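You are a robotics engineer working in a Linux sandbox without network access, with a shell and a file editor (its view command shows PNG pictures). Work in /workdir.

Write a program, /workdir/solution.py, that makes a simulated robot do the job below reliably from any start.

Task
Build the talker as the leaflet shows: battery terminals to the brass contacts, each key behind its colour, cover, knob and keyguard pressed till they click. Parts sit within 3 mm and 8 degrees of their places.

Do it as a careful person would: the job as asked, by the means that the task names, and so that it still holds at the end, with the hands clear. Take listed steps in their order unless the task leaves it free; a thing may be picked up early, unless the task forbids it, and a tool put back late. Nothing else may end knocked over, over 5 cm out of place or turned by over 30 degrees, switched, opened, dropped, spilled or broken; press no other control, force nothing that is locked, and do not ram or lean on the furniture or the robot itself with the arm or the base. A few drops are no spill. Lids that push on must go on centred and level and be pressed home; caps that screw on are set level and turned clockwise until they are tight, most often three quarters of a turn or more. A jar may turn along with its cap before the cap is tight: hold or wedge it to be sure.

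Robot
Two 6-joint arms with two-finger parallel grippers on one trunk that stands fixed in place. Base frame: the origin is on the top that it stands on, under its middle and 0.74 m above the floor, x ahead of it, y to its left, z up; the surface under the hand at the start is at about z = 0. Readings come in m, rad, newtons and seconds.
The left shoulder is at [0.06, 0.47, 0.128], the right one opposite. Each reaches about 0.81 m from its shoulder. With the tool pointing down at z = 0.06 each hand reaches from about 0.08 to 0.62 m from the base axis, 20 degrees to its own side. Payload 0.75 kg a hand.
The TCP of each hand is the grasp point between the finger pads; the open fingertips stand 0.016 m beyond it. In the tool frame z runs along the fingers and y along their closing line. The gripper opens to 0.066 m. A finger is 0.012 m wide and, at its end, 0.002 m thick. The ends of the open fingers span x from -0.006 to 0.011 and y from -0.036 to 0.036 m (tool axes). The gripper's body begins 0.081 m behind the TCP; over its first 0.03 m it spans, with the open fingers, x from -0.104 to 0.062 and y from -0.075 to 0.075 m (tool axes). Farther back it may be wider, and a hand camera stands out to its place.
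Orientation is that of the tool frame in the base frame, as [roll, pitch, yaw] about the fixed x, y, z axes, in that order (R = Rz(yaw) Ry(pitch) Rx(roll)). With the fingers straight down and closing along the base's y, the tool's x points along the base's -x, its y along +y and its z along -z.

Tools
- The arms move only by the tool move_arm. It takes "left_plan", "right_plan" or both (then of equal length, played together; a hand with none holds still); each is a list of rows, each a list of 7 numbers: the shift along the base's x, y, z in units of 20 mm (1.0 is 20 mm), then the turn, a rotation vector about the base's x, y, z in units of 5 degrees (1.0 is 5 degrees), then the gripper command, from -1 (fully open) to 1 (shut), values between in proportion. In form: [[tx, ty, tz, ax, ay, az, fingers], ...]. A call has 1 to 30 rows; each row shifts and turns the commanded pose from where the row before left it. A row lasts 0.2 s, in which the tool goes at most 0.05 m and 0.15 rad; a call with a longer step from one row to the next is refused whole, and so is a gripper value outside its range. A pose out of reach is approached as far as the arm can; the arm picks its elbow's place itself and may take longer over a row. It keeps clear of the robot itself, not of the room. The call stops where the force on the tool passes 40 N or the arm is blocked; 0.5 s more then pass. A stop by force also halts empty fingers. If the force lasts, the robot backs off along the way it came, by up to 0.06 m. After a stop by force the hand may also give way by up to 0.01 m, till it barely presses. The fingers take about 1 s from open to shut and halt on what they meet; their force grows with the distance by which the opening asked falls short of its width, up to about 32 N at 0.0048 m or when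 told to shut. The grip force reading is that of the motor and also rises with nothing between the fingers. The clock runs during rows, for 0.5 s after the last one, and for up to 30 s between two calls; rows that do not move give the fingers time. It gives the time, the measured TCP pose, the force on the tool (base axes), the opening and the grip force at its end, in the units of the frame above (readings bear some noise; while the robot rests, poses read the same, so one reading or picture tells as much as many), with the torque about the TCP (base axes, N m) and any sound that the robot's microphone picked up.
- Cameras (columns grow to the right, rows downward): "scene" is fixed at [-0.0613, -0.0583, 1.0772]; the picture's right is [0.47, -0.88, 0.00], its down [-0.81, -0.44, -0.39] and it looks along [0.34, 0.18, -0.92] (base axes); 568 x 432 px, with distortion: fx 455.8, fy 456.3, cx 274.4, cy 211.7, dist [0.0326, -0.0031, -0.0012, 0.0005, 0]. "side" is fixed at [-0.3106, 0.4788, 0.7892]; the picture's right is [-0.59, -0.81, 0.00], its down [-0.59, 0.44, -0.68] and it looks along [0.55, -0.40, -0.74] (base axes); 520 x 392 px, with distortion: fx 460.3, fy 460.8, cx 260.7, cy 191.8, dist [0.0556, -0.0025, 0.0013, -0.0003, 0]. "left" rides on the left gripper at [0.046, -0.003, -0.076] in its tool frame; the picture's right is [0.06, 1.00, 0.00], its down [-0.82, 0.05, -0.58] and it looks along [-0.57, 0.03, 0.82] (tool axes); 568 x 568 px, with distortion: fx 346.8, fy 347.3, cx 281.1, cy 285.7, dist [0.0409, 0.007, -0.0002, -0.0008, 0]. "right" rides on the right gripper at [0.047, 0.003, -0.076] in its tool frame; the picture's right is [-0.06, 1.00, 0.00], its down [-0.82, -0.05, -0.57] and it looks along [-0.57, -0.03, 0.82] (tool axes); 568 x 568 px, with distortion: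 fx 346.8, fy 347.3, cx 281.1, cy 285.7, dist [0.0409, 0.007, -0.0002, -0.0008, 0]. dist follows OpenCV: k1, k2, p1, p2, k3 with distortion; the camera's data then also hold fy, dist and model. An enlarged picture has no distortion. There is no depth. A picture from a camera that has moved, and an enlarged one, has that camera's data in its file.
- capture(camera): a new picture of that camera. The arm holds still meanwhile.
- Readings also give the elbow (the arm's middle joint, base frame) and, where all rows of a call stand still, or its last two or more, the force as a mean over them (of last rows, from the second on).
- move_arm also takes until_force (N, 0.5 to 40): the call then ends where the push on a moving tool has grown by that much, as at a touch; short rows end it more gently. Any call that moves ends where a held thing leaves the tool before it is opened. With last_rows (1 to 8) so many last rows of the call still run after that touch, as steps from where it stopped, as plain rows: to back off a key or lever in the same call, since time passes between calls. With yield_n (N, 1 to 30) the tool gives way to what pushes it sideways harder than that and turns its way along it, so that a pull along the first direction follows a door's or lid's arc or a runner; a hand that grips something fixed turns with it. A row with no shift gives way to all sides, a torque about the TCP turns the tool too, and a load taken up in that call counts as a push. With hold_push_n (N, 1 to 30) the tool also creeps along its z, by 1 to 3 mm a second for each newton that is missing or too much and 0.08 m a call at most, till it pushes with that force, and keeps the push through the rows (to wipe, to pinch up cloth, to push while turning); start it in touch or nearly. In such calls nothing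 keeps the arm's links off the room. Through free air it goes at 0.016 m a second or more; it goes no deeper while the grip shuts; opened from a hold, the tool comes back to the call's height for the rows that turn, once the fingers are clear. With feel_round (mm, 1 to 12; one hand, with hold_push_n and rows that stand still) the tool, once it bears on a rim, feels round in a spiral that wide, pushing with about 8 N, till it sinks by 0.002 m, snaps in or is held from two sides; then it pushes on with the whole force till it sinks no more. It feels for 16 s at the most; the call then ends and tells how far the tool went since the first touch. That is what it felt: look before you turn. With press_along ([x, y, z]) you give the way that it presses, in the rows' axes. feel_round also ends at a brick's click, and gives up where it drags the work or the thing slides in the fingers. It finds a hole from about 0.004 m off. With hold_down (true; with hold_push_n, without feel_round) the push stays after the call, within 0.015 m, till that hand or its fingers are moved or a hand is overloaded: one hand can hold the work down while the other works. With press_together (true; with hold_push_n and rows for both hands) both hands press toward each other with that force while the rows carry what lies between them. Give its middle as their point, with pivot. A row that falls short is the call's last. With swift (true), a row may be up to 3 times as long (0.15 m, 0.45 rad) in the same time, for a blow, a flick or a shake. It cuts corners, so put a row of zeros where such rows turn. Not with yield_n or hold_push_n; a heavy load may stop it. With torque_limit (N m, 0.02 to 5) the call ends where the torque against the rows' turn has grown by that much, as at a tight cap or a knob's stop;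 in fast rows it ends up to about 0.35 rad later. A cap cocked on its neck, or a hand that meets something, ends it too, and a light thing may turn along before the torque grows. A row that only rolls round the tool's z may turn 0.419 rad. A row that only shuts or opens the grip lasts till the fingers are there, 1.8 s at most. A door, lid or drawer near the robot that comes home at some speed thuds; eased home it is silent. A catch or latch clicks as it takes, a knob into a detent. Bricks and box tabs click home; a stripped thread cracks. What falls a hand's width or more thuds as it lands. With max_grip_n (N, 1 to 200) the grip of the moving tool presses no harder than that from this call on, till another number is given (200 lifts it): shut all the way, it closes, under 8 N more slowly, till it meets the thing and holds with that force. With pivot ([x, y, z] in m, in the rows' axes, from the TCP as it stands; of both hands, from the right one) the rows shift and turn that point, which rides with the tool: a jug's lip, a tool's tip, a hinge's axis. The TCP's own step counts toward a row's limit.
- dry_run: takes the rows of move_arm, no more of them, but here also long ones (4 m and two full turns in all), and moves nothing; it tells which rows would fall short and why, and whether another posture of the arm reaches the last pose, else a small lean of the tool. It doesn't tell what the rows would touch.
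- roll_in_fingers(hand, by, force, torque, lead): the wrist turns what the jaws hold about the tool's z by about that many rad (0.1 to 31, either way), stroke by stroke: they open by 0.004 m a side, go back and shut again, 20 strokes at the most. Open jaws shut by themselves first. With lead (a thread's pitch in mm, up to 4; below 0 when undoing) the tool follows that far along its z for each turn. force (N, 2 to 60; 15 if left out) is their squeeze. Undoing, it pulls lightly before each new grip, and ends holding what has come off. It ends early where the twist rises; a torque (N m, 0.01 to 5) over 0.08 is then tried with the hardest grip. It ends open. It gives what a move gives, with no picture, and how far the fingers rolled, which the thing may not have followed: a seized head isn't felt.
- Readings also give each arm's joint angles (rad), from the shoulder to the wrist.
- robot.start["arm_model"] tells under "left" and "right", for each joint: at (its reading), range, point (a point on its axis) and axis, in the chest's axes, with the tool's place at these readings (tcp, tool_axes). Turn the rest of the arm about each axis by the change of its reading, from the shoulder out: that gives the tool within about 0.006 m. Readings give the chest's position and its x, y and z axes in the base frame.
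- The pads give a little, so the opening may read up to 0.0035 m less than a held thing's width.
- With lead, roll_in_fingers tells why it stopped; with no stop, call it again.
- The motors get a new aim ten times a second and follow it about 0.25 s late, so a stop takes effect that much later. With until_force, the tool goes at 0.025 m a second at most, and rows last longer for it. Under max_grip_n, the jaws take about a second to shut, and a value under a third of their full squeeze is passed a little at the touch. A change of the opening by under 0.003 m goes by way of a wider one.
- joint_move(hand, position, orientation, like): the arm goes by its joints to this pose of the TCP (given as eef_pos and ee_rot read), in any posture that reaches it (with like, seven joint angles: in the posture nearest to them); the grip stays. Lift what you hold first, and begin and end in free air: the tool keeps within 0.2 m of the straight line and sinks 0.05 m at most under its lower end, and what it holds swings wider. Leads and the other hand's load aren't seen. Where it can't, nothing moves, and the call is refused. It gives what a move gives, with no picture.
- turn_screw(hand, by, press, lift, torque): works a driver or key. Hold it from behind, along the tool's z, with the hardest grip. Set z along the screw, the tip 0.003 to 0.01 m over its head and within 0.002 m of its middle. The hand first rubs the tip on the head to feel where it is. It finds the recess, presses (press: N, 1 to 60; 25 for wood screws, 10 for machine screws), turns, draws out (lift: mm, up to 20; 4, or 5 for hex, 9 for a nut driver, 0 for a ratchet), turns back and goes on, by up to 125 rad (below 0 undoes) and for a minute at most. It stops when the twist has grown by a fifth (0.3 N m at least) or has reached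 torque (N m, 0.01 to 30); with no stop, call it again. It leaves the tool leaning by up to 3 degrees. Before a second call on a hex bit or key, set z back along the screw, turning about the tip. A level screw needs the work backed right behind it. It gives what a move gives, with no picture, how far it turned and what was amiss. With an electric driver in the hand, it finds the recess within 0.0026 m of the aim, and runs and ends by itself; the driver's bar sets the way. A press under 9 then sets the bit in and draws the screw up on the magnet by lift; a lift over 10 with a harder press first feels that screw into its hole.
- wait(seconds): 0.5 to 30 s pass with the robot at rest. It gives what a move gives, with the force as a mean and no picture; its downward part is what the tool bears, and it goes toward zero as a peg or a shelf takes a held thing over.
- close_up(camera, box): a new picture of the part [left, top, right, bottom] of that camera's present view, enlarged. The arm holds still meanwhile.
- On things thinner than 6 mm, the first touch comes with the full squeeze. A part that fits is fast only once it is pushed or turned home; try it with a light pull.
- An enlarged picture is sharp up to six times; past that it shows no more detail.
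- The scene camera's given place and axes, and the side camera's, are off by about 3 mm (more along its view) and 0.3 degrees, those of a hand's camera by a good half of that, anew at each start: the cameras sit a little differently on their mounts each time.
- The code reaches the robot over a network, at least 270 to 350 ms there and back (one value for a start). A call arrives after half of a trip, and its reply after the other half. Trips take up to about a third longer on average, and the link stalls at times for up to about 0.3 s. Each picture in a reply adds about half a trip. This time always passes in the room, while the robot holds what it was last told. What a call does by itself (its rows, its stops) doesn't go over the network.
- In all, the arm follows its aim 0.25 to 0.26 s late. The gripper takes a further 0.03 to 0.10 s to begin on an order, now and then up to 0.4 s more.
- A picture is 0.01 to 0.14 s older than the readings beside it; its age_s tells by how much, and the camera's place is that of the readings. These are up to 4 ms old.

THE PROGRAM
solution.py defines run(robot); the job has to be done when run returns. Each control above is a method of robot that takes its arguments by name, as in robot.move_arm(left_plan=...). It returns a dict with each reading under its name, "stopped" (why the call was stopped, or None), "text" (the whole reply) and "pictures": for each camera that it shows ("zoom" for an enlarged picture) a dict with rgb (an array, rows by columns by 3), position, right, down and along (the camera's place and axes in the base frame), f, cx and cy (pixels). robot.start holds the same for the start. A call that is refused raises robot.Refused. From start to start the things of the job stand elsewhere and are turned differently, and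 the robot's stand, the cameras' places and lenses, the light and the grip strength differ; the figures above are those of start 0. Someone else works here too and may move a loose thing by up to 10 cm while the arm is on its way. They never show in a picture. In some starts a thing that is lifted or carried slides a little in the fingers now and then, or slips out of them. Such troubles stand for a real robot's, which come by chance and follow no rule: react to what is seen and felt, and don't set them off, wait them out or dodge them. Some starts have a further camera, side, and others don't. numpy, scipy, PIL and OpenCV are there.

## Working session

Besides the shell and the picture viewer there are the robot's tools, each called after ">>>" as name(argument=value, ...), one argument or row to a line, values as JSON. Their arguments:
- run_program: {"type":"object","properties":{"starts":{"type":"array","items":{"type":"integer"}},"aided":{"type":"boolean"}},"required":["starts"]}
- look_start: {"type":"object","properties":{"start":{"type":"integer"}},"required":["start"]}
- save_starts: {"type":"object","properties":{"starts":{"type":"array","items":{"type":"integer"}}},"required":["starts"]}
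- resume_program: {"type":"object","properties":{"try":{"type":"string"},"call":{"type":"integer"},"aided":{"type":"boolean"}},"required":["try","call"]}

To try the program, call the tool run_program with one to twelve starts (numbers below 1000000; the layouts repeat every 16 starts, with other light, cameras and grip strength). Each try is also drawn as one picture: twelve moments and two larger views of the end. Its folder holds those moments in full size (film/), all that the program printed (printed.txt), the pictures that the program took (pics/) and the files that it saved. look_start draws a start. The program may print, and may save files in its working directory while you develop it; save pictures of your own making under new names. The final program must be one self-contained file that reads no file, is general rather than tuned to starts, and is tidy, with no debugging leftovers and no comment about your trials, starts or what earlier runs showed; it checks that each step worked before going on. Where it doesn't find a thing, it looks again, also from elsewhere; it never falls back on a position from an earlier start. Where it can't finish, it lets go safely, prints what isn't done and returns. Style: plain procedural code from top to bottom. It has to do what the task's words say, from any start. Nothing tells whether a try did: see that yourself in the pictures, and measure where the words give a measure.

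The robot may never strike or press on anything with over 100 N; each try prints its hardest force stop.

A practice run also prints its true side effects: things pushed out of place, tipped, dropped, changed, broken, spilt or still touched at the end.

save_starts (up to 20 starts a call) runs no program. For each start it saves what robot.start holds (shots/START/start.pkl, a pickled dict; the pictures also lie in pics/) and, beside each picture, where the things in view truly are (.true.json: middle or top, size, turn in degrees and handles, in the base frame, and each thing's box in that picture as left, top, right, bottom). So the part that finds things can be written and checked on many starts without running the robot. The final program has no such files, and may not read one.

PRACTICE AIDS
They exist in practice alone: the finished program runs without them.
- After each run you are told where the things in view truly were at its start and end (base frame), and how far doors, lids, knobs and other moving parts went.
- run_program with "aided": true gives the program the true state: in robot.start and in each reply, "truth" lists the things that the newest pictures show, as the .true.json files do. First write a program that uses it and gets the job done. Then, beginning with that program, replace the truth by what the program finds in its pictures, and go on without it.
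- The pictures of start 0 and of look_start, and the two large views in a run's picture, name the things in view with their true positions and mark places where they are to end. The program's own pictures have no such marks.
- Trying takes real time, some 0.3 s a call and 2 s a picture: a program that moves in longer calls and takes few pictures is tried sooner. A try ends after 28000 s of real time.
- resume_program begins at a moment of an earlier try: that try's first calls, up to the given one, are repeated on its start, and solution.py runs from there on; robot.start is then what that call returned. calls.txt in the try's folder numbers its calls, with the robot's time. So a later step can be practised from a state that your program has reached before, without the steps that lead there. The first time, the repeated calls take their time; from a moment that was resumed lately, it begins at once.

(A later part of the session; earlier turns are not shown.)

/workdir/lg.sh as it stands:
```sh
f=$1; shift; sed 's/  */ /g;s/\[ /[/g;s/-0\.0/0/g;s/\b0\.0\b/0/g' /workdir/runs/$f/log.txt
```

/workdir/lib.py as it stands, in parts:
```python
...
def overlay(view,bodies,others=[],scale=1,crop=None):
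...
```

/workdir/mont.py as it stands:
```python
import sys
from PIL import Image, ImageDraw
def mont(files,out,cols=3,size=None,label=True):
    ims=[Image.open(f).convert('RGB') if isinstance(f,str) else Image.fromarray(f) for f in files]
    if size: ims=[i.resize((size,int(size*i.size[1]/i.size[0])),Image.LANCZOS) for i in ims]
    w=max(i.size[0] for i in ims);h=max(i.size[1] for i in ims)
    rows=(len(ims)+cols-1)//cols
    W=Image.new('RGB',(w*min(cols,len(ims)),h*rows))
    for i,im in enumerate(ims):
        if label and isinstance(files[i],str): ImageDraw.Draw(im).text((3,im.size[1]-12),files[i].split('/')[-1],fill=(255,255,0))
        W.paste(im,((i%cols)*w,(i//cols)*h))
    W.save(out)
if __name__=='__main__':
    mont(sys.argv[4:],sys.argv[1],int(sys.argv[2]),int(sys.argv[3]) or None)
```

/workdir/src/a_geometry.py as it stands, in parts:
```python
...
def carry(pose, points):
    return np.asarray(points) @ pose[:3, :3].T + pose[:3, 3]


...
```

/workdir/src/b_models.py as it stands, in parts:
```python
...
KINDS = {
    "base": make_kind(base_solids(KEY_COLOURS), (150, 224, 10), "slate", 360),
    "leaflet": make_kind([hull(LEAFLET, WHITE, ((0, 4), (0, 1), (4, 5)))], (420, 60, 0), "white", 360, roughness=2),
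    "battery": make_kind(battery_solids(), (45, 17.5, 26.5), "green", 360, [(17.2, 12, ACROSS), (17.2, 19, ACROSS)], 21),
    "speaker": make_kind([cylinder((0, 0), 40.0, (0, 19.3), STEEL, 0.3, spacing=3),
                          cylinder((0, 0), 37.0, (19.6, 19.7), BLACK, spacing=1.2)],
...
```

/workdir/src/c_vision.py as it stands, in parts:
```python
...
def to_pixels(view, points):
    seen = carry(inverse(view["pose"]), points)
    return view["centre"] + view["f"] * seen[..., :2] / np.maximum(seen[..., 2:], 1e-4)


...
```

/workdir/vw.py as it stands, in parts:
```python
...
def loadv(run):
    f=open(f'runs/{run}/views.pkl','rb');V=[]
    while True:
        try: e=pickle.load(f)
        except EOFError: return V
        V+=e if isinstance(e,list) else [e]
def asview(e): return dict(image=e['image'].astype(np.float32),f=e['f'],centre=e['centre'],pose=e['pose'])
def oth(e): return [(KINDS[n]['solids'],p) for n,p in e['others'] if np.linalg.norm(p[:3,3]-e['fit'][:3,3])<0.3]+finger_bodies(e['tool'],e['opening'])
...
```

>>> run_program(
  starts=[101,202,303,404,505,606,707],
)

```text
start 101: the program ran to its end; ended at 776 s after 341 calls; force stops 0; side effects: none; picture: runs/020_start101/film.png
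truly, at the start (base frame, m): block battery middle [0.264, 0.19, 0.013], turned -47.0 degrees; small speaker middle [0.462, 0.035, 0.01], turned 91.0 degrees; key switch middle [0.323, 0.318, 0.013], turned -1.0 degrees; blue key middle [0.203, -0.261, 0.013], turned -90.0 degrees; key switch middle [0.473, -0.044, 0.013], turned -46.0 degrees; green key middle [0.233, -0.429, 0.013], turned 107.0 degrees; key switch middle [0.122, 0.229, 0.013], turned 115.0 degrees; red key middle [0.295, -0.222, 0.013], turned -86.0 degrees; speaker cover middle [0.429, 0.254, 0.017], turned -76.0 degrees; volume knob middle [0.267, 0.302, 0.01], turned 36.0 degrees; keyguard middle [0.442, -0.321, 0.014], turned -75.0 degrees; talker base middle [0.317, -0.03, 0.028], turned -90.0 degrees; leaflet middle [0.615, -0.017, 0.133], turned -90.0 degrees
truly, at the end (base frame, m): block battery middle [0.358, 0.028, 0.023], turned -90.0 degrees; small speaker middle [0.358, -0.049, 0.02], turned 77.0 degrees; key switch middle [0.292, 0.038, 0.023], turned -90.0 degrees; blue key middle [0.291, 0.037, 0.041], turned -29.0 degrees; key switch middle [0.292, -0.099, 0.023], turned 0.0 degrees; green key middle [0.291, -0.03, 0.041], turned 92.0 degrees; key switch middle [0.292, -0.03, 0.023], turned 90.0 degrees; red key middle [0.292, -0.099, 0.041], turned -86.0 degrees; speaker cover middle [0.358, -0.03, 0.027], turned -90.0 degrees; volume knob middle [0.358, -0.104, 0.054], turned -174.0 degrees; keyguard middle [0.292, -0.03, 0.024], turned -90.0 degrees; jar peg middle [0.265, 0.855, 0.033], turned -90.0 degrees
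The talker is built.

start 202: the program ran to its end; ended at 1124 s after 535 calls; force stops 0; side effects: none; picture: runs/020_start202/film.png
truly, at the start (base frame, m): block battery middle [0.227, 0.253, 0.013], turned -92.0 degrees; small speaker middle [0.449, 0.471, 0.01], turned 162.0 degrees; key switch middle [0.188, -0.019, 0.013], turned -155.0 degrees; blue key middle [0.207, -0.238, 0.013], turned -96.0 degrees; key switch middle [0.092, 0.336, 0.013], turned -3.0 degrees; green key middle [0.209, -0.422, 0.013], turned 12.0 degrees; key switch middle [0.312, 0.403, 0.013], turned -103.0 degrees; red key middle [0.302, -0.145, 0.013], turned -74.0 degrees; speaker cover middle [0.484, 0.245, 0.017], turned -153.0 degrees; volume knob middle [0.17, 0.299, 0.01], turned -126.0 degrees; keyguard middle [0.384, -0.222, 0.014], turned -91.0 degrees; leaflet middle [0.599, -0.083, 0.133], turned -86.0 degrees
truly, at the end (base frame, m): block battery middle [0.359, 0.076, 0.023], turned -90.0 degrees; small speaker middle [0.359, 0.0, 0.02], turned 161.0 degrees; key switch middle [0.293, -0.049, 0.023], turned -90.0 degrees; blue key middle [0.294, 0.087, 0.041], turned -170.0 degrees; key switch middle [0.293, 0.019, 0.023], turned 90.0 degrees; green key middle [0.293, 0.018, 0.041], turned -171.0 degrees; key switch middle [0.294, 0.087, 0.023], turned 180.0 degrees; red key middle [0.293, -0.049, 0.041], turned -88.0 degrees; speaker cover middle [0.359, 0.019, 0.027], turned -90.0 degrees; volume knob middle [0.359, -0.055, 0.054], turned 26.0 degrees; keyguard middle [0.293, 0.019, 0.024], turned -90.0 degrees
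Trying again, as the speaker does not go in.
Trying again, as the speaker does not go in.
Trying again, as the switch does not go in.
The talker is built.

start 303: the program ran to its end; ended at 824 s after 364 calls; force stops 0; side effects: none; picture: runs/020_start303/film.png
truly, at the start (base frame, m): block battery middle [0.193, 0.124, 0.013], turned -67.0 degrees; small speaker middle [0.241, 0.2, 0.01], turned 15.0 degrees; key switch middle [0.184, 0.445, 0.013], turned -32.0 degrees; blue key middle [0.188, -0.196, 0.013], turned -161.0 degrees; key switch middle [0.053, 0.11, 0.013], turned 130.0 degrees; green key middle [0.312, -0.46, 0.013], turned 155.0 degrees; key switch middle [0.509, 0.298, 0.013], turned 34.0 degrees; red key middle [0.302, -0.198, 0.013], turned -63.0 degrees; speaker cover middle [0.395, 0.314, 0.017], turned -107.0 degrees; volume knob middle [0.284, 0.26, 0.01], turned 169.0 degrees; keyguard middle [0.403, -0.253, 0.014], turned -78.0 degrees; talker base middle [0.317, 0.02, 0.028], turned -90.0 degrees
truly, at the end (base frame, m): block battery middle [0.359, 0.078, 0.023], turned -90.0 degrees; small speaker middle [0.359, 0.001, 0.02], turned 14.0 degrees; key switch middle [0.293, 0.087, 0.023], turned 180.0 degrees; blue key middle [0.293, 0.087, 0.041], turned -161.0 degrees; key switch middle [0.293, -0.049, 0.023], turned 180.0 degrees; green key middle [0.293, 0.019, 0.041], turned -175.0 degrees; key switch middle [0.293, 0.019, 0.023], turned -90.0 degrees; red key middle [0.293, -0.049, 0.041], turned -63.0 degrees; speaker cover middle [0.359, 0.02, 0.027], turned -90.0 degrees; volume knob middle [0.359, -0.054, 0.054], turned 154.0 degrees; keyguard middle [0.293, 0.02, 0.024], turned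 90.0 degrees
The talker is built.

start 404: the program ran to its end; ended at 808 s after 364 calls; force stops 0; side effects: none; picture: runs/020_start404/film.png
truly, at the start (base frame, m): block battery middle [0.261, 0.178, 0.013], turned -49.0 degrees; small speaker middle [0.483, 0.142, 0.01], turned -154.0 degrees; key switch middle [0.059, 0.258, 0.013], turned -66.0 degrees; blue key middle [0.334, -0.354, 0.013], turned -77.0 degrees; key switch middle [0.359, 0.379, 0.013], turned -122.0 degrees; green key middle [0.358, -0.48, 0.013], turned -140.0 degrees; key switch middle [0.094, 0.013, 0.013], turned 103.0 degrees; red key middle [0.269, -0.223, 0.013], turned -91.0 degrees; speaker cover middle [0.37, 0.218, 0.017], turned -96.0 degrees; volume knob middle [0.113, 0.272, 0.01], turned -64.0 degrees; keyguard middle [0.45, -0.301, 0.014], turned -80.0 degrees; talker base middle [0.317, -0.03, 0.028], turned -90.0 degrees
truly, at the end (base frame, m): block battery middle [0.358, 0.029, 0.023], turned -90.0 degrees; small speaker middle [0.358, -0.048, 0.02], turned -170.0 degrees; key switch middle [0.292, -0.03, 0.023], turned 90.0 degrees; blue key middle [0.293, 0.039, 0.041], turned -46.0 degrees; key switch middle [0.293, 0.038, 0.023], turned -180.0 degrees; green key middle [0.292, -0.03, 0.041], turned -95.0 degrees; key switch middle [0.292, -0.098, 0.023], turned -180.0 degrees; red key middle [0.292, -0.098, 0.041], turned -91.0 degrees; speaker cover middle [0.358, -0.03, 0.027], turned -90.0 degrees; volume knob middle [0.359, -0.104, 0.054], turned 131.0 degrees; keyguard middle [0.292, -0.03, 0.024], turned -90.0 degrees
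The talker is built.

start 505: the program ran to its end; ended at 807 s after 363 calls; force stops 0; side effects: none; picture: runs/020_start505/film.png
truly, at the start (base frame, m): block battery middle [0.14, 0.088, 0.013], turned -70.0 degrees; small speaker middle [0.408, -0.035, 0.01], turned -39.0 degrees; key switch middle [0.254, 0.271, 0.013], turned 52.0 degrees; blue key middle [0.169, -0.332, 0.013], turned -176.0 degrees; key switch middle [0.1, 0.162, 0.013], turned 38.0 degrees; green key middle [0.193, -0.42, 0.013], turned -65.0 degrees; key switch middle [0.257, 0.176, 0.013], turned -23.0 degrees; red key middle [0.12, -0.23, 0.013], turned -93.0 degrees; speaker cover middle [0.403, 0.231, 0.017], turned -105.0 degrees; volume knob middle [0.061, 0.297, 0.01], turned -3.0 degrees; keyguard middle [0.351, -0.29, 0.014], turned -107.0 degrees; talker base middle [0.267, -0.03, 0.028], turned -90.0 degrees; leaflet middle [0.575, -0.078, 0.133], turned -90.0 degrees
truly, at the end (base frame, m): block battery middle [0.308, 0.028, 0.023], turned -90.0 degrees; small speaker middle [0.309, -0.048, 0.02], turned -24.0 degrees; key switch middle [0.242, 0.038, 0.023], turned 0.0 degrees; blue key middle [0.242, 0.038, 0.041], turned -12.0 degrees; key switch middle [0.242, -0.098, 0.023], turned 0.0 degrees; green key middle [0.242, -0.03, 0.041], turned -33.0 degrees; key switch middle [0.242, -0.03, 0.023], turned -90.0 degrees; red key middle [0.242, -0.098, 0.041], turned -112.0 degrees; speaker cover middle [0.309, -0.03, 0.027], turned -90.0 degrees; volume knob middle [0.309, -0.104, 0.054], turned -123.0 degrees; keyguard middle [0.243, -0.03, 0.024], turned -90.0 degrees
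The talker is built.

start 606: the program ran to its end; ended at 810 s after 368 calls; force stops 0; side effects: none; picture: runs/020_start606/film.png
truly, at the start (base frame, m): block battery middle [0.231, 0.202, 0.013], turned 116.0 degrees; small speaker middle [0.399, 0.034, 0.01], turned -38.0 degrees; key switch middle [0.268, 0.341, 0.013], turned 143.0 degrees; blue key middle [0.111, -0.281, 0.013], turned -60.0 degrees; key switch middle [0.23, 0.288, 0.013], turned 158.0 degrees; green key middle [0.313, -0.521, 0.013], turned 114.0 degrees; key switch middle [0.134, 0.054, 0.013], turned -2.0 degrees; red key middle [0.228, -0.219, 0.013], turned -94.0 degrees; speaker cover middle [0.369, 0.28, 0.017], turned -99.0 degrees; volume knob middle [0.106, 0.315, 0.01], turned -53.0 degrees; keyguard middle [0.37, -0.304, 0.014], turned -114.0 degrees; talker base middle [0.267, -0.03, 0.028], turned -90.0 degrees; leaflet middle [0.555, 0.074, 0.133], turned -92.0 degrees
truly, at the end (base frame, m): block battery middle [0.309, 0.028, 0.023], turned -90.0 degrees; key switch middle [0.243, 0.038, 0.023], turned 90.0 degrees; blue key middle [0.244, 0.039, 0.041], turned 45.0 degrees; key switch middle [0.243, -0.03, 0.023], turned 90.0 degrees; green key middle [0.243, -0.03, 0.041], turned 174.0 degrees; key switch middle [0.243, -0.098, 0.023], turned 0.0 degrees; red key middle [0.243, -0.098, 0.041], turned -109.0 degrees; speaker cover middle [0.309, -0.03, 0.027], turned -90.0 degrees; volume knob middle [0.309, -0.104, 0.054], turned 156.0 degrees; keyguard middle [0.243, -0.03, 0.024], turned -90.0 degrees
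The talker is built.

start 707: the program ran to its end; ended at 751 s after 337 calls; force stops 0; side effects: none; picture: runs/020_start707/film.png
truly, at the start (base frame, m): block battery middle [0.14, 0.18, 0.013], turned -99.0 degrees; small speaker middle [0.138, 0.064, 0.01], turned -37.0 degrees; key switch middle [0.248, 0.278, 0.013], turned -62.0 degrees; blue key middle [0.144, -0.218, 0.013], turned -59.0 degrees; key switch middle [0.265, 0.209, 0.013], turned -18.0 degrees; green key middle [0.204, -0.336, 0.013], turned -69.0 degrees; key switch middle [0.194, 0.128, 0.013], turned -104.0 degrees; red key middle [0.284, -0.183, 0.013], turned -157.0 degrees; speaker cover middle [0.397, 0.326, 0.017], turned -96.0 degrees; volume knob middle [0.29, 0.336, 0.01], turned 135.0 degrees; keyguard middle [0.385, -0.263, 0.014], turned -95.0 degrees; talker base middle [0.317, 0.02, 0.028], turned -90.0 degrees; leaflet middle [0.587, -0.043, 0.133], turned -95.0 degrees
truly, at the end (base frame, m): block battery middle [0.359, 0.077, 0.023], turned -90.0 degrees; small speaker middle [0.359, 0.001, 0.02], turned -22.0 degrees; key switch middle [0.293, 0.087, 0.023], turned -90.0 degrees; blue key middle [0.293, 0.087, 0.041], turned -180.0 degrees; key switch middle [0.293, 0.019, 0.023], turned -90.0 degrees; green key middle [0.293, 0.019, 0.041], turned 96.0 degrees; key switch middle [0.293, -0.049, 0.023], turned -90.0 degrees; red key middle [0.293, -0.049, 0.041], turned -172.0 degrees; speaker cover middle [0.359, 0.019, 0.027], turned -90.0 degrees; volume knob middle [0.359, -0.055, 0.054], turned -90.0 degrees; keyguard middle [0.293, 0.019, 0.024], turned -90.0 degrees
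The talker is built.
```

```bash
cd /workdir && python3 sm.py 020; bash lg.sh 020_start606 | grep -i speaker
```

```text
== 020_start101
  plain:  bat spe cov kno swi swi swi blu gre red key | END 732 317 MB 56
== 020_start202
labels ['blue', 'green', 'red'] ['battery'] | BAND 723 0.93 0.0
PLAN speaker 1.5 left 10 40.0 | SET 4.1 5.0 0 | SET 7.1 3.1 0 | SET 3.6 4.7 0 | SET 4.5 7.3 0 | TROUBLE the speaker does not go in
PLAN speaker 1.6 left 10 40.0 | SET 3.3 5.2 0 | SET 3.3 6.2 0 | SET 3.1 5.2 0 | SET 4.4 6.2 0 | TROUBLE the speaker does not go in
PLAN switch 1.17 right 0 22.0 | SET 6.1 4.1 0 | SET 3.9 6.8 0 | SET 4.1 10.0 0 | SET 4.0 4.9 0 | TROUBLE the switch does not go in
  plain: bat spe cov kno swi swi swi blu gre red key | END 1063 317 MB 70
== 020_start303
PLAN switch 4.11 left 20 9.00 | !! 206 ["left hand out of reach, approached as far as the arm can: row 6 (row 6: the arm would meet the robot's body; s" | !! 208 ["left hand out of reach, approached as far as the arm can: row 5 (row 5: the arm would meet the robot's body; s" | REFIND 208 switch [178.9 443.4 0.0] | FOUND 211 [([178.5, 443.3])]
PLAN keyguard 0.57 right 10 58.0 | !! 316 move_arm stopped in row 11 (right hand): the held thing left the tool; the commanded pose is now the measured one | REFIND 316 keyguard [396.8 -255.4 87.4] | FOUND 318 [([386.0, -262.2])]
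  plain:  bat spe cov kno swi swi swi blu gre red key | END 788 317 MB 59
== 020_start404
labels ['blue', 'green', 'red'] ['switch'] | BAND 620 0.91 0.0
PLAN green key 0.05 right 0 39.6 | SET -0.1 0.8 0 | sight 295 green key False m 0.49 n 79  | OK[0.7 2.4 -2.9 -6.2 5.5 -0.2] | OK[-0.4 0.3 0.0 0.1 -0.2 0]
  plain: bat spe cov kno swi(3.3,-0.8) swi swi blu red key | END 793 317 MB 62
== 020_start505
labels ['blue', 'green', 'red'] ['battery'] | BAND 756 0.9 0.0
  plain: bat spe cov kno swi swi swi blu gre red key(9.0,12.6,0.2)P | END 824 317 MB 59
== 020_start606
labels ['blue', 'green', 'red'] ['battery'] | BAND 677 0.93 0.0
  plain: bat spe cov kno swi swi swi blu gre red key | END 781 317 MB 61
== 020_start707
  plain:  bat spe cov kno swi swi swi blu gre red key | END 691 317 MB 55
PLAN speaker 2.31 left 10 40.0 False
 sight 86 speaker True m 0.78 n 113 tool [0 0 0.2 0 0 0] thing [-1.0 0.8 0 0] rest [0.2 -0.2 -0.8 0.1 0 0]
 sight 89 speaker True m 0.78 n 99 tool [0.1 -0.1 -0.3 0 0.1 0] thing [-0.6 0.2 0 0] rest [-0.3 0.2 0.7 -0.3 -0.6 0]
 held 94 speaker True m 0.73 n 78 [-2.0 -0.1 1.2 -0.1 -2.5 0] open 37.7
 held 96 speaker True m 0.81 n 84 [-0.4 0.1 1.7 -0.1 0.7 0] open 37.7
 held 99 speaker True m 0.88 n -1 [0 0 0 0 0 0] open 37.7
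SET speaker 1.1 9.6 0
 sight 110 speaker True m 0.97 n 131 tool [0 0 0 0 0 0] thing [0.7 -0.3 0 0] rest [0.2 -0.3 -0.5 0.1 0 0]
SEATED speaker [0.7 -0.3 0 0.3 0 0]
```

```bash
cd /workdir && bash lg.sh 020_start202 | awk '/PLAN speaker/{c++} c==1' | cut -c1-150 | head -70
```

```text
PLAN speaker 1.5 left 10 40.0 False
 travel 71 left [439.1 477.6 104.4] miss [0.7 1.0 -3.9 0.8 0.6 0.5] q [0 0 2.0 0 0.9 -0.3] t 199
 sight 72 speaker True m 0.89 n 121 tool [0 0 -0.3 0 0 0] thing [-1.7 0.8 0 0] rest [-0.3 0.1 0.8 0 0 0]
 creep 73 dz -51.4 z 55.7 miss [2.2 -0.7 0.9 0.1 -0.3 -0.3] F [1.5 0.3 5.3]
 creep 74 dz -5.7 z 47.6 miss [3.0 1.5 2.3 -0.1 -0.3 0.3] F [2.3 1.3 5.0]
 sight 75 speaker True m 0.80 n 102 tool [0 0.1 -1.1 0 0.2 0] thing [-0.9 0.5 0 0] rest [-0.6 0.1 1.3 -0.3 -0.7 0]
 creep 76 dz -18.6 z 25.9 miss [3.8 1.6 1.9 -0.1 -0.7 0.3] F [1.5 -1.2 4.9]
 creep 77 dz -1.0 z 23.2 miss [1.5 -0.3 1.7 0.1 -0.4 0.2] F [-9.2 -0.6 2.0]
 creep 78 dz 0.2 z 23.5 miss [-0.5 -0.5 0 0.2 0.2 -0.1] F [-7.0 -0.3 2.5]
 creep 80 dz 88.0 z 109.2 miss [0.7 1.0 2.6 0 0 0.2] F [-0.9 0.7 -7.9]
 held 81 speaker True m 0.72 n 82 [-0.6 0.1 -0.8 0.2 -1.2 -0.1] open 38.1
 travel 83 left [362.8 2.1 110.3] miss [-2.6 -3.6 9.3 -0.7 0.3 -0.2] q [1.0 0.6 1.0 -0.1 1.3 0] t 218
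 held 84 speaker True m 0.76 n -1 [0 0 0 0 0 0] open 38.1
 sight 84 base True m 0.90 n 274 tool [-0.2 0.2 0.2 0 0 0.1] thing [0 0 0 0] rest [0 0 -0.1 0 0 0]
 creep 85 dz -45.7 z 57.3 miss [1.7 -1.9 -1.6 0.3 -0.3 0.2] F [1.5 -3.4 4.4]
 creep 86 dz -7.5 z 49.6 miss [-0.1 0 0.2 0 0.1 0.1] F [-5.0 9.9 0.6]
 held 87 speaker True m 0.83 n -1 [0 0 0 0 0 0] open 38.1
 sight 87 base True m 0.89 n 217 tool [-0.2 0.1 -0.2 0 0 0] thing [0 0 0 0] rest [0.1 0 0.1 0 0 0]
 creep 88 dz -6.2 z 42.5 miss [0.1 -0.6 0.9 -0.3 -0.1 -0.2] F [-0.5 1.6 2.7]
 creep 89 dz -9.0 z 36.5 miss [-0.1 0.1 -3.0 0 0 0] F [1.6 -5.5 13.7]
 creep 90 dz -4.0 z 36.5 miss [-0.2 0.2 -4.0 0.2 0.1 0.1] F [1.0 -3.6 17.1]
SET speaker 4.1 5.0 0
 creep 91 dz 11.0 z 42.7 miss [-1.0 1.8 4.8 0.1 0 0] F [0.4 -2.7 -3.0]
 creep 92 dz 3.7 z 38.6 miss [1.4 -1.5 7.7 -0.4 -0.3 0.1] F [7.0 -13.8 -4.1]
 creep 93 dz 7.7 z 40.9 miss [2.3 -2.7 5.5 -0.6 -0.7 0] F [0.7 -0.5 -6.3]
 creep 94 dz 5.5 z 46.6 miss [-0.2 0.5 -0.3 0 0.1 0] F [0.6 0.3 -5.4]
 held 95 speaker True m 0.82 n 87 [-1.9 -0.1 0.7 -0.1 -11.6 0] open 38.1
 sight 95 base True m 0.90 n 204 tool [0.2 -0.3 0 0 0 0] thing [0 0 0 0] rest [-0.2 0.3 -0.1 0 0 0]
 creep 96 dz -6.3 z 46.8 miss [-0.4 -0.3 -6.3 0.6 0.3 -0.1] F [-11.1 19.5 -2.3]
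 creep 97 dz -6.3 z 41.5 miss [-0.6 0.4 -1.1 0.2 0 0] F [-9.8 14.4 -1.1]
 creep 98 dz -9.0 z 36.6 miss [-1.0 1.2 -4.1 0.3 0.2 -0.5] F [7.4 -12.2 13.9]
SET speaker 7.1 3.1 0
 creep 99 dz 9.1 z 44.4 miss [0.4 1.3 1.3 0.1 0.1 0.4] F [4.9 -9.0 -0.2]
 creep 100 dz -0.3 z 40.8 miss [1.4 -0.9 3.3 -0.5 -0.4 0.4] F [10.4 -18.3 -0.1]
 creep 101 dz 3.3 z 45.2 miss [0.4 1.4 -1.1 0 0.1 -0.1] F [-2.2 4.0 -4.6]
 held 102 speaker True m 0.84 n 98 [0.2 -0.1 0.8 0 -1.0 0] open 38.3
 sight 102 base True m 0.85 n 207 tool [0.3 -0.1 0.1 0 0 0] thing [0 0 0 0] rest [-0.2 0 -0.1 0 0.1 0]
 creep 103 dz -4.0 z 44.6 miss [0 -1.0 -3.2 0.4 0 0] F [-5.9 9.7 0.2]
 creep 104 dz -3.2 z 41.5 miss [-0.4 -0.4 -0.2 0.3 -0.1 0] F [-11.5 20.4 -2.7]
 creep 105 dz -9.0 z 34.1 miss [0.9 -0.9 -1.6 -0.3 -0.2 -0.2] F [7.8 -11.5 12.6]
 creep 106 dz -5.2 z 34.0 miss [0.9 -0.9 -5.1 -0.2 0 -0.2] F [4.5 -7.6 17.5]
SET speaker 3.6 4.7 0
 creep 107 dz 10.7 z 41.2 miss [-0.2 2.4 3.4 0.4 0.4 0.3] F [-5.3 10.6 -4.8]
 creep 108 dz 3.1 z 38.2 miss [1.5 0.1 6.2 0.1 0 0.1] F [2.8 -3.9 1.7]
 creep 109 dz 6.2 z 46.8 miss [-0.7 -0.7 -2.4 -0.3 -0.2 0] F [-11.7 19.8 -2.1]
 held 110 speaker True m 0.82 n -1 [0 0 0 0 0 0] open 38.3
 sight 110 base True m 0.92 n 220 tool [0.1 0 0.1 0 0 0] thing [0 0 0 0] rest [-0.1 0 -0.2 0 0 0]
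 creep 111 dz -5.5 z 38.6 miss [-0.2 -0.8 2.8 -0.3 -0.3 0] F [10.3 -18.1 0.4]
 creep 112 dz -9.0 z 35.3 miss [0 0 -5.7 0.1 0.1 -0.1] F [8.8 -14.7 6.0]
 creep 113 dz -4.0 z 34.9 miss [0.1 -0.2 -3.6 0.4 0.3 -0.2] F [5.1 -10.8 15.5]
SET speaker 4.5 7.3 0
 creep 114 dz 13.3 z 36.4 miss [0.7 -0.6 11.8 -0.1 -0.1 0] F [9.4 -15.3 -3.1]
 creep 115 dz 8.0 z 46.1 miss [0.5 -1.2 -1.7 0 -0.1 0.1] F [-12.3 18.2 -2.2]
TROUBLE the speaker does not go in
 creep 116 dz 62.3 z 108.6 miss [-0.9 -0.1 -0.3 -0.1 0.1 0] F [-12.1 19.8 -4.8]
 travel 118 left [455.8 473.9 108.4] miss [1.7 1.4 -2.5 -0.1 -0.3 0.3] q [0 0.2 1.7 -0.1 1.3 -0.2] t 277
 creep 119 dz -70.0 z 40.7 miss [2.8 -0.2 0.2 0.1 0.1 -0.5] F [2.7 -1.1 3.6]
 creep 120 dz -9.3 z 30.4 miss [0.3 0.1 1.0 0.1 -0.1 -0.4] F [-9.2 0.7 0.6]
 creep 121 dz -9.0 z 24.0 miss [-1.6 0.7 -2.6 0.1 0.2 0.5] F [1.8 -1.9 9.3]
 creep 122 dz -5.1 z 22.0 miss [-2.7 0.6 -3.1 0.2 0.6 0.1] F [4.1 -2.7 10.3]
 creep 123 dz -4.0 z 21.2 miss [-2.4 0.5 -3.2 0.2 0.7 -0.3] F [11.5 -2.2 17.0]
 creep 125 dz 87.4 z 94.3 miss [4.6 -0.5 9.4 -0.1 -1.9 0.3] F [-0.1 -0.5 -6.7]
 creep 126 dz 9.4 z 104.1 miss [-0.3 -0.5 -0.3 -0.1 0.2 0.1] F [0.1 -1.3 -4.7]
```

```bash
cd /workdir && cat vw.py && python3 vw.py 020_start202 3 520 81c 87c 95c 110c && bash lg.sh 020_start202 | awk '/PLAN speaker/{c++} c>=2 && c<=3' | grep -v creep | cut -c1-130 | head -42
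```

```text
from lib import *
import sys
def loadv(run):
    f=open(f'runs/{run}/views.pkl','rb');V=[]
    while True:
        try: e=pickle.load(f)
        except EOFError: return V
        V+=e if isinstance(e,list) else [e]
def asview(e): return dict(image=e['image'].astype(np.float32),f=e['f'],centre=e['centre'],pose=e['pose'])
def oth(e): return [(KINDS[n]['solids'],p) for n,p in e['others'] if np.linalg.norm(p[:3,3]-e['fit'][:3,3])<0.3]+finger_bodies(e['tool'],e['opening'])
if __name__=='__main__':
    V=loadv(sys.argv[1]);ims=[];size=int(sys.argv[3])
    for a in sys.argv[4:]:
        i=int(a.rstrip('rcb'));E=[e for e in V if e['id']==i];e=([x for x in E if (x['name']=='base')==('b' in a)] or E)[-1];v=asview(e)
        crop=None;sc=1
        if 'c' in a:
            px=to_pixels(v,carry(e['fit'],np.concatenate([s['edges'][:,:3] for s in KINDS[e['name']]['solids']])));c=(px.min(0)+px.max(0))/2;r=min((px.max(0)-px.min(0)).max()/2+22,284);c=np.clip(c,r,568-r)
            crop=[*(c-r),*(c+r)];sc=size/(2*r)
        v2=dict(v,image=255*(v['image']/255)**0.75)
        ims.append(overlay(v2,[] if 'r' in a else [(KINDS[e['name']]['solids'],e['fit'])],oth(e),sc,crop))
    mont.mont(ims,'pics/m.png',int(sys.argv[2]),size)
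PLAN speaker 1.6 left 10 40.0 False
 travel 127 left [437.7 469.5 104.4] miss [-0.1 -1.4 -1.3 -2.4 -0.5 -0.3] q [0.1 0 2.0 -0.2 1.0 0.7] t 293
 sight 128 speaker True m 0.82 n 120 tool [-0.2 0 0 0 0 0] thing [3.7 -0.4 0 -0.1] rest [0 0 0.1 -0.2 0.1 0]
 sight 131 speaker True m 0.76 n 104 tool [0 0 -0.8 0.1 0.2 0] thing [-0.6 -0.1 0 0.2] rest [-0.4 -0.3 1.0 -0.3 -0.7 0]
 held 137 speaker True m 0.73 n 84 [-0.3 0.1 -0.7 0.2 -0.9 -0.1] open 38.2
 travel 138 left [362.2 3.4 109.1] miss [0.6 -3.4 11.4 0.2 -1.2 -0.1] q [1.0 0.6 1.1 -0.1 1.3 0] t 314
 held 139 speaker True m 0.74 n -1 [0 0 0 0 0 0] open 38.2
 sight 139 base True m 0.87 n 298 tool [-0.1 -0.1 0.3 0 0.1 0] thing [0 0 0 0] rest [0 0 -0.1 0 0 0]
 held 142 speaker True m 0.80 n -1 [0 0 0 0 0 0] open 38.2
 sight 142 base True m 0.88 n 231 tool [0 0.2 -0.3 -0.1 0 0] thing [0 0 0 0] rest [0 -0.1 0.2 0 0 0]
SET speaker 3.3 5.2 0
 held 151 speaker True m 0.74 n 87 [-1.1 0.2 0.8 0 -1.0 0] open 38.3
 sight 151 base True m 0.86 n 219 tool [-0.1 0 0 0 0 0] thing [0 0 0 0] rest [0.1 0 0 0 0 0]
SET speaker 3.3 6.2 0
 held 162 speaker True m 0.72 n 86 [-0.6 0 1.5 0.2 1.1 -0.1] open 38.3
 sight 162 base True m 0.82 n 226 tool [-0.2 0.3 0 0 0 0] thing [0 0 0 0] rest [0.2 -0.3 0 0 -0.1 0]
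SET speaker 3.1 5.2 0
 held 169 speaker True m 0.76 n -1 [0 0 0 0 0 0] open 38.3
 sight 169 base True m 0.85 n 217 tool [-0.2 0.2 0 0 0 0] thing [0 0 0 0] rest [0.2 -0.2 0.1 0 0 0]
SET speaker 4.4 6.2 0
TROUBLE the speaker does not go in
 travel 181 left [453.1 475.8 108.8] miss [2.5 3.5 -16.6 -1.8 0.4 0.1] q [0.1 0 1.9 -0.2 1.1 0.7] t 387
PLAN speaker 1.65 left 10 40.0 False
 travel 190 left [445.3 486.0 104.4] miss [0.8 2.4 0.7 3.2 -3.1 0.1] q [-0.1 0.1 1.8 0.1 1.1 -1.2] t 404
 sight 191 speaker True m 0.78 n 115 tool [-0.1 -0.1 0.3 -0.1 0 0] thing [1.4 1.6 0 0.2] rest [0.1 -0.2 -0.6 0.1 0 0]
 sight 194 speaker True m 0.77 n 99 tool [0.1 0 -0.4 0 0.2 0] thing [-0.5 0.6 0 -0.1] rest [-0.2 0.2 0.6 -0.3 -0.6 0]
 held 199 speaker True m 0.79 n -1 [0 0 0 0 0 0] open 38.0
 travel 201 left [361.9 4.1 113.7] miss [-3.8 -3.0 9.6 -2.8 0.9 -0.5] q [1.0 0.7 1.0 -0.1 1.3 0] t 428
 held 202 speaker True m 0.84 n -1 [0 0 0 0 0 0] open 38.0
 sight 202 base True m 0.90 n 291 tool [-0.2 0.3 0.4 0.1 -0.1 0.1] thing [0 0 0 0] rest [0 0 -0.1 0 0 0]
 held 205 speaker True m 0.95 n -1 [0 0 0 0 0 0] open 38.0
 sight 205 base True m 0.83 n 243 tool [-0.2 0.2 -0.2 -0.1 0 0] thing [0 0 0 0] rest [0.1 -0.1 0.1 0 0 0]
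SET speaker 1.0 1.5 0
 travel 212 left [337.1 48.1 117.3] miss [0.3 -0.5 -6.6 0.2 0.3 0] q [1.0 0.3 1.5 -0.1 0.9 0] t 448
 sight 213 base True m 0.94 n 593 tool [0.3 -0.1 0.1 0 0 -0.1] thing [0 0 0 0] rest [-0.1 0 0 0 -0.1 0]
 sight 213 speaker True m 0.90 n 121 tool [0 0 0 0 0 0] thing [0.1 -0.6 0.1 0] rest [0.1 -0.2 -0.3 0.1 0 0]
SEATED speaker [0.1 -0.6 0.1 0.4 0.1 0]
PLAN cover 0.8 left 10 58.0 False
 travel 214 left [496.0 252.8 104.4] miss [1.1 1.0 -1.7 0.1 -4.3 0.3] q [0.4 0.6 1.1 0.1 1.6 -2.3] t 455
 sight 215 cover True m 1.00 n 178 tool [0 0 0.4 0 0 0] thing [-0.1 0.8 0 0.1] rest [-0.3 -0.1 -0.8 0.1 0 0]
 sight 217 cover True m 1.00 n 178 tool [0 0 0.2 0 0 0] thing [-0.2 0.2 0 0] rest [-0.1 -0.1 -0.4 0.1 0 0]
 held 225 cover True m 0.90 n -1 [0 0 0 0 0 0] open 57.6
```

View /workdir/pics/m.png

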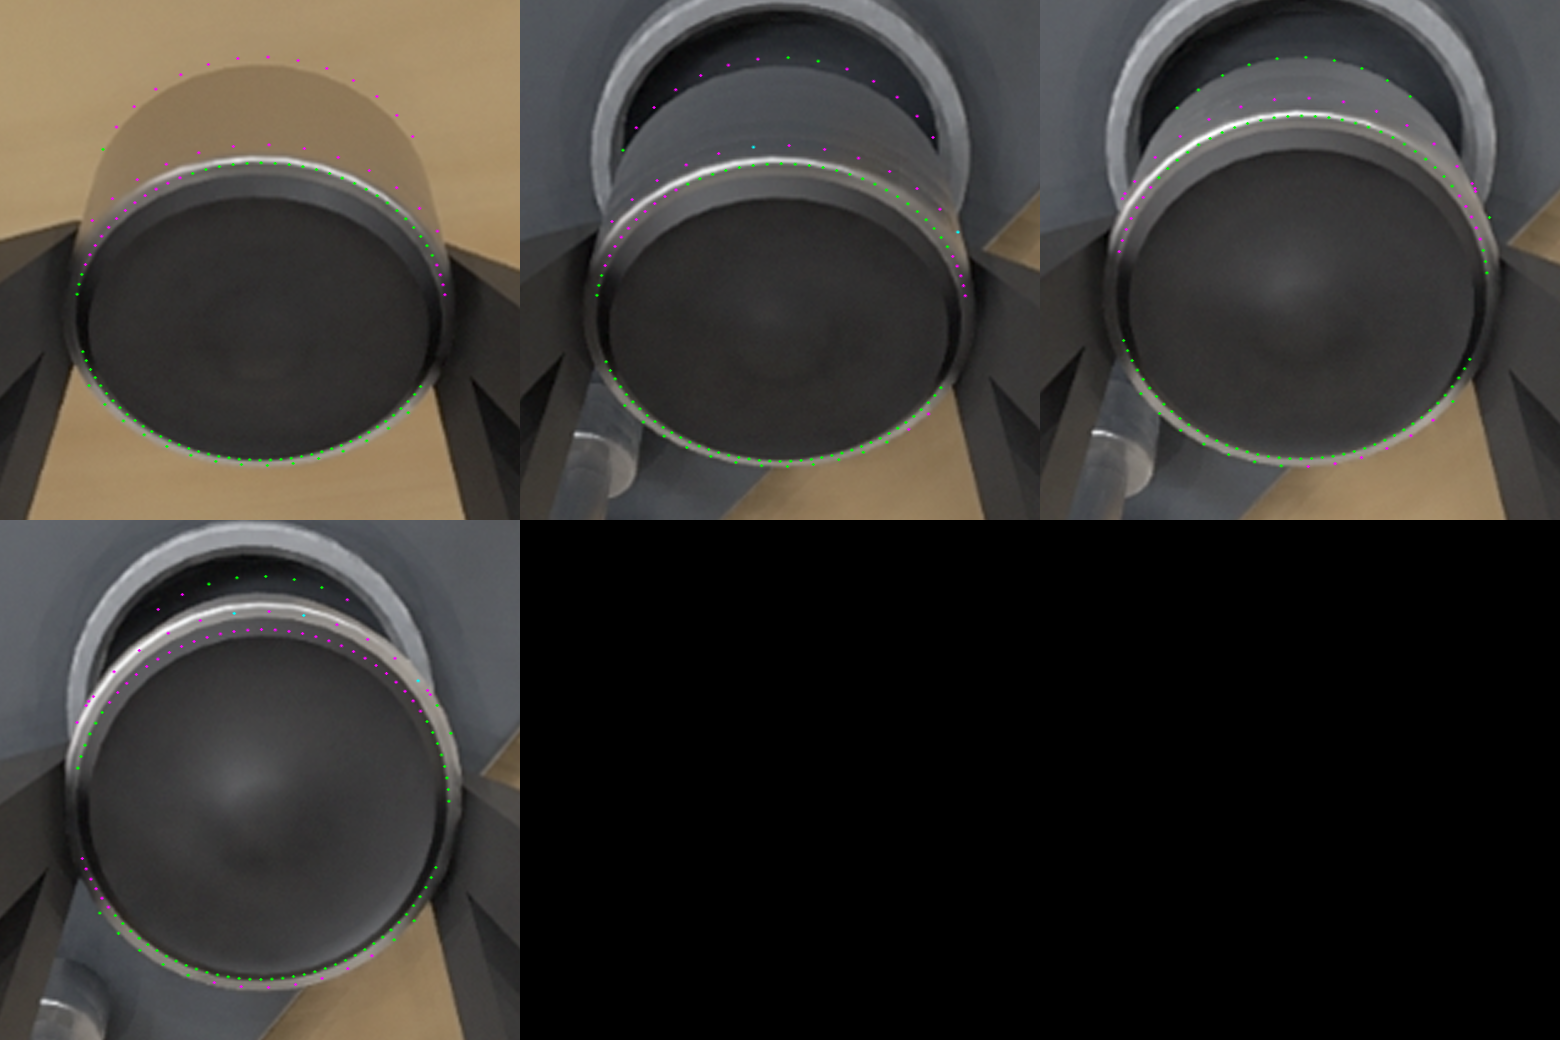

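```bash
cd /workdir && cat > sets.py <<'E'
import glob,re,sys,collections
D=collections.defaultdict(list)
for r in sys.argv[1:]:
  for d in sorted(glob.glob(f'runs/{r}_start*')):
    cur=None
    for l in open(d+'/log.txt'):
        if l.startswith('PLAN'): cur=[];D[re.match(r'PLAN ([a-z ]*) ',l)[1].split()[-1]].append(cur)
        if l.startswith('SET'): cur.append(l.split()[-3])
for k,v in D.items():
    v=[x for x in v if x]
    print(k,len(v),'retried',sum(len(x)>1 for x in v),' '.join(','.join(x) for x in v if len(x)>1))
E
python3 sets.py 018 019 020; cat ba5.py; cat lib.py
```

```text
battery 20 retried 2 20.6,21.7,20.7,0.7 3.6,0.5
speaker 22 retried 2 4.1,7.1,3.6,4.5 3.3,3.3,3.1,4.4
cover 20 retried 0 
knob 20 retried 0 
switch 62 retried 6 4.9,0.2 3.9,0.2 8.7,12.6,13.1,12.9,9.8,11.1 4.2,-0.2 6.1,3.9,4.1,4.0 3.3,-0.8
key 60 retried 0 
keyguard 20 retried 3 9.9,11.6,-0.2 9.1,6.0,-1.8 9.0,12.6,0.2
from vw import *
from ba import bundle
name=sys.argv[1];O=[];R=[]
for run in sorted(glob.glob('runs/01[68]_*')):
    if run.endswith('016_start13') or run.endswith('016_start11'): continue
    for e in loadv(run[5:]):
        if e['name']==name and e['mode']=='rest' and e['ok'] and e['thing'][2,3]<0.003:
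            O.append(dict(view=asview(e),pose=e['fit'],anchor=e['thing'],oth=oth(e),spread=[.005,.005,.0004,.003,.003,.1]));R.append(show(gap(e['thing'],e['fit']))[2])
print(name,len(O),np.mean(R),np.std(R))
def bat(d):
    S=[box((0,0),(d['l'],d['w']),(0,d['h']),TEAL,d['b'],spacing=1.5)]
    S+=[box((d['bx'],y),(d['bl'],0.1),(1.5,25),WHITE,spacing=6) for y in (-d['w']/2-.05,d['w']/2+.05)]
    return S+[box((d['tx'],0),(3.4,d['tw']),(z-3.5,z+3.5),STEEL,1.5) for z in (6.9,19.6)]
def spk(d): return [cylinder((0,0),d['d'],(0,d['h']),STEEL,.3,spacing=3),cylinder((0,0),d['i'],(d['t']-.1,d['t']),BLACK,spacing=1.2)]
def knob(d): return [cylinder((0,0),d['d'],(0,9),BLACK,.3,spacing=1),cylinder((0,0),d['e'],(9,d['h']),BLACK,.3,spacing=.7)]
M={'battery':(bat,dict(l=45,w=17.5,h=26.5,b=1,bx=16,bl=11,tx=24.2,tw=7)),'speaker':(spk,dict(d=40.1,h=19,i=37.2,t=19.6)),'knob':(knob,dict(d=21,e=22.3,h=19))}
if name in M: bundle(*M[name],O,iters=7,reach=(4,3,3,2) if name!='knob' else (5,))
import glob,pickle,json,time
for _f in sorted(glob.glob('/workdir/src/*.py')):
    exec(compile(open(_f).read(),_f,'exec'))
from PIL import Image
import mont
np.set_printoptions(precision=2,suppress=True,linewidth=170)
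def overlay(view,bodies,others=[],scale=1,crop=None):
    im=np.clip(view['image'],0,255).astype(np.uint8)
    im=cv2.resize(im,None,fx=scale,fy=scale,interpolation=cv2.INTER_CUBIC)
    for i,(s,p) in enumerate(bodies):
        e=visible_edges(view,s,p,others+[b for j,b in enumerate(bodies) if j!=i])
        if len(e['points'])==0: continue
        off,st=find_edges(view,e,p,2)
        px=(to_pixels(view,carry(p,e['points']))+0.5)*scale-0.5
        for q,o,t,ol in zip(px,off,st,e['crisp']>0.5):
            c=((0,255,0) if ol else (0,255,255)) if abs(o)<1.2 and t>3 else (255,0,255)
            cv2.circle(im,(int(q[0]*16),int(q[1]*16)),14,c,-1,cv2.LINE_AA,4)
    if crop is not None:
        im=im[max(0,int(crop[1]*scale)):int(crop[3]*scale),max(0,int(crop[0]*scale)):int(crop[2]*scale)]
    return np.ascontiguousarray(im)
def read_pose_(r,h):
    return make_pose(r[h+'_eef_pos'],Rotation.from_euler('xyz',r[h+'_ee_rot']).as_rotvec())
def show(g): return np.r_[g[:3]*1000,g[3:]/DEG]
import os
if os.path.exists('/workdir/pics/m.png'): os.remove('/workdir/pics/m.png')
NAMES={'block battery':'battery','small speaker':'speaker','key switch':'switch','speaker cover':'cover','volume knob':'knob','talker base':'base'}
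def plot(series,w=300,h=200,title=''):
    im=np.full((h,w,3),255,np.uint8);X=np.concatenate([s[0] for s in series]);Y=np.concatenate([s[1] for s in series])
    x0,x1,y0,y1=X.min(),X.max()+1e-9,Y.min(),Y.max()+1e-9
    P=lambda x,y:(int(8+(x-x0)/(x1-x0)*(w-16)),int(h-14-(y-y0)/(y1-y0)*(h-32)))
    if y0<0<y1: cv2.line(im,P(x0,0),P(x1,0),(200,200,200))
    for (x,y,l),c in zip(series,[(220,0,0),(0,0,220),(0,150,0),(200,120,0),(150,0,150),(0,150,150)]*3):
        pts=[P(a,b) for a,b in zip(x,y)]
        for p in pts: cv2.circle(im,p,2,c,-1)
        if l: cv2.polylines(im,[np.array(pts)],False,c)
    cv2.putText(im,f'{title} y[{y0:.2f},{y1:.2f}]',(2,11),0,0.36,(0,0,0));cv2.putText(im,f'x[{x0:.2f},{x1:.2f}]',(2,h-3),0,0.36,(0,0,0));cv2.rectangle(im,(0,0),(w-1,h-1),(0,0,0))
    return im
```

```bash
cd /workdir && sed -n 1,40p ba.py | head -40; cat > t17.py <<'E'
from vw import *
ims=[]
for run in ['020_start101','020_start303','020_start505','020_start707']:
    V=[e for e in loadv(run) if e['name']=='speaker']
    for e in [V[1],V[2]]:
        v=asview(e)
        px=to_pixels(v,carry(e['fit'],np.concatenate([s['edges'][:,:3] for s in KINDS[e['name']]['solids']])));c=(px.min(0)+px.max(0))/2;r=(px.max(0)-px.min(0)).max()/2+10
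        ims.append(overlay(dict(v,image=255*(v['image']/255)**0.75),[(KINDS['speaker']['solids'],e['thing'])],oth(e),400/(2*r),[*(c-r),*(c+r)]))
mont.mont(ims,'pics/m.png',4,400)
E
python3 t17.py
```

```text
from lib import *
from scipy.spatial import cKDTree
def bundle(model,dim,obs,fixed=(),iters=5,reach=(4,3,2,2,2),spread=[.02]*3+[.1]*3,prior=1.0):
    """obs: list of dict(view,pose,oth)"""
    dim=dict(dim);keys=[k for k in dim if k not in fixed]
    for it in range(iters):
        rc=reach[min(it,len(reach)-1)]
        for k in keys: dim[k]+=1e-3*np.random.rand()
        M=model(dim);Ms=[model({**dim,k:dim[k]+1e-6}) for k in keys]
        H=np.eye(len(keys))*prior;g=np.zeros(len(keys));ms=[];rs=[]
        for o in obs:
            v=o['view'];sp=np.array(o.get('spread',spread))
            f=fit_pose(v,M,o['pose'],o['oth'],sp,(rc,),o.get('anchor'));o['pose']=p=f['pose'];ms.append(f['match'])
            e=visible_edges(v,M,p,o['oth'])
            if len(e['points'])<10: continue
            off,st=find_edges(v,e,p,rc);J=edge_slopes(v,e,p)
            eye=carry(inverse(p),v['pose'][:3,3]);P=edge_points(M,eye)[1];idx=cKDTree(P).query(e['points'])[1]
            D=np.stack([((edge_points(m,eye)[1]-P)[idx]@p[:3,:3].T*J[:,:3]).sum(1)/1e-6 for m in Ms],1)
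            w=np.clip(st/12,0,1)**2*e['crisp']/(1+(off/(0.4*rc))**2)**2*(abs(D).max(1)<100)
            A=J.T@(J*w[:,None])+np.diag(sp**-2.);Bm=J.T@(D*w[:,None]);Ai=np.linalg.inv(A)
            H+=D.T@(D*w[:,None])-Bm.T@Ai@Bm;g+=D.T@(w*off)-Bm.T@Ai@(J.T@(w*off)+sp**-2.*gap(p,o.get('anchor',p)))
            rs.append(np.sqrt((w*off**2).sum()/w.sum()))
        d=np.linalg.solve(H,g)*1.3
        for k,x in zip(keys,d): dim[k]+=float(np.clip(x,-1.5,1.5))
        if it in (0,iters-1): print(it,round(np.mean(ms),3),round(np.mean(rs),3),round(abs(d).max(),2))
    sd=np.sqrt(np.diag(np.linalg.inv(H)))
    print(', '.join(f'{k}={dim[k]:.2f}' for k in dim))
    print('weak:',[k for k,s in zip(keys,sd) if s>0.15])
    return dim
if __name__=='__main__':
    F=pickle.load(open('fits5.pkl','rb'))
    Ls={s:pickle.load(open(f'runs/005_start{s}/log.pkl','rb'))[0] for s in range(3)}
    obs=[dict(o,view=make_view(Ls[o['s']][o['i']]['pic'])) for o in F if o['h'] in('left','right')][::2]
    d=bundle(base_model,DIM,obs,fixed=('pitch','lz'),iters=12,reach=(5,4,4,3,3,3,2))
```

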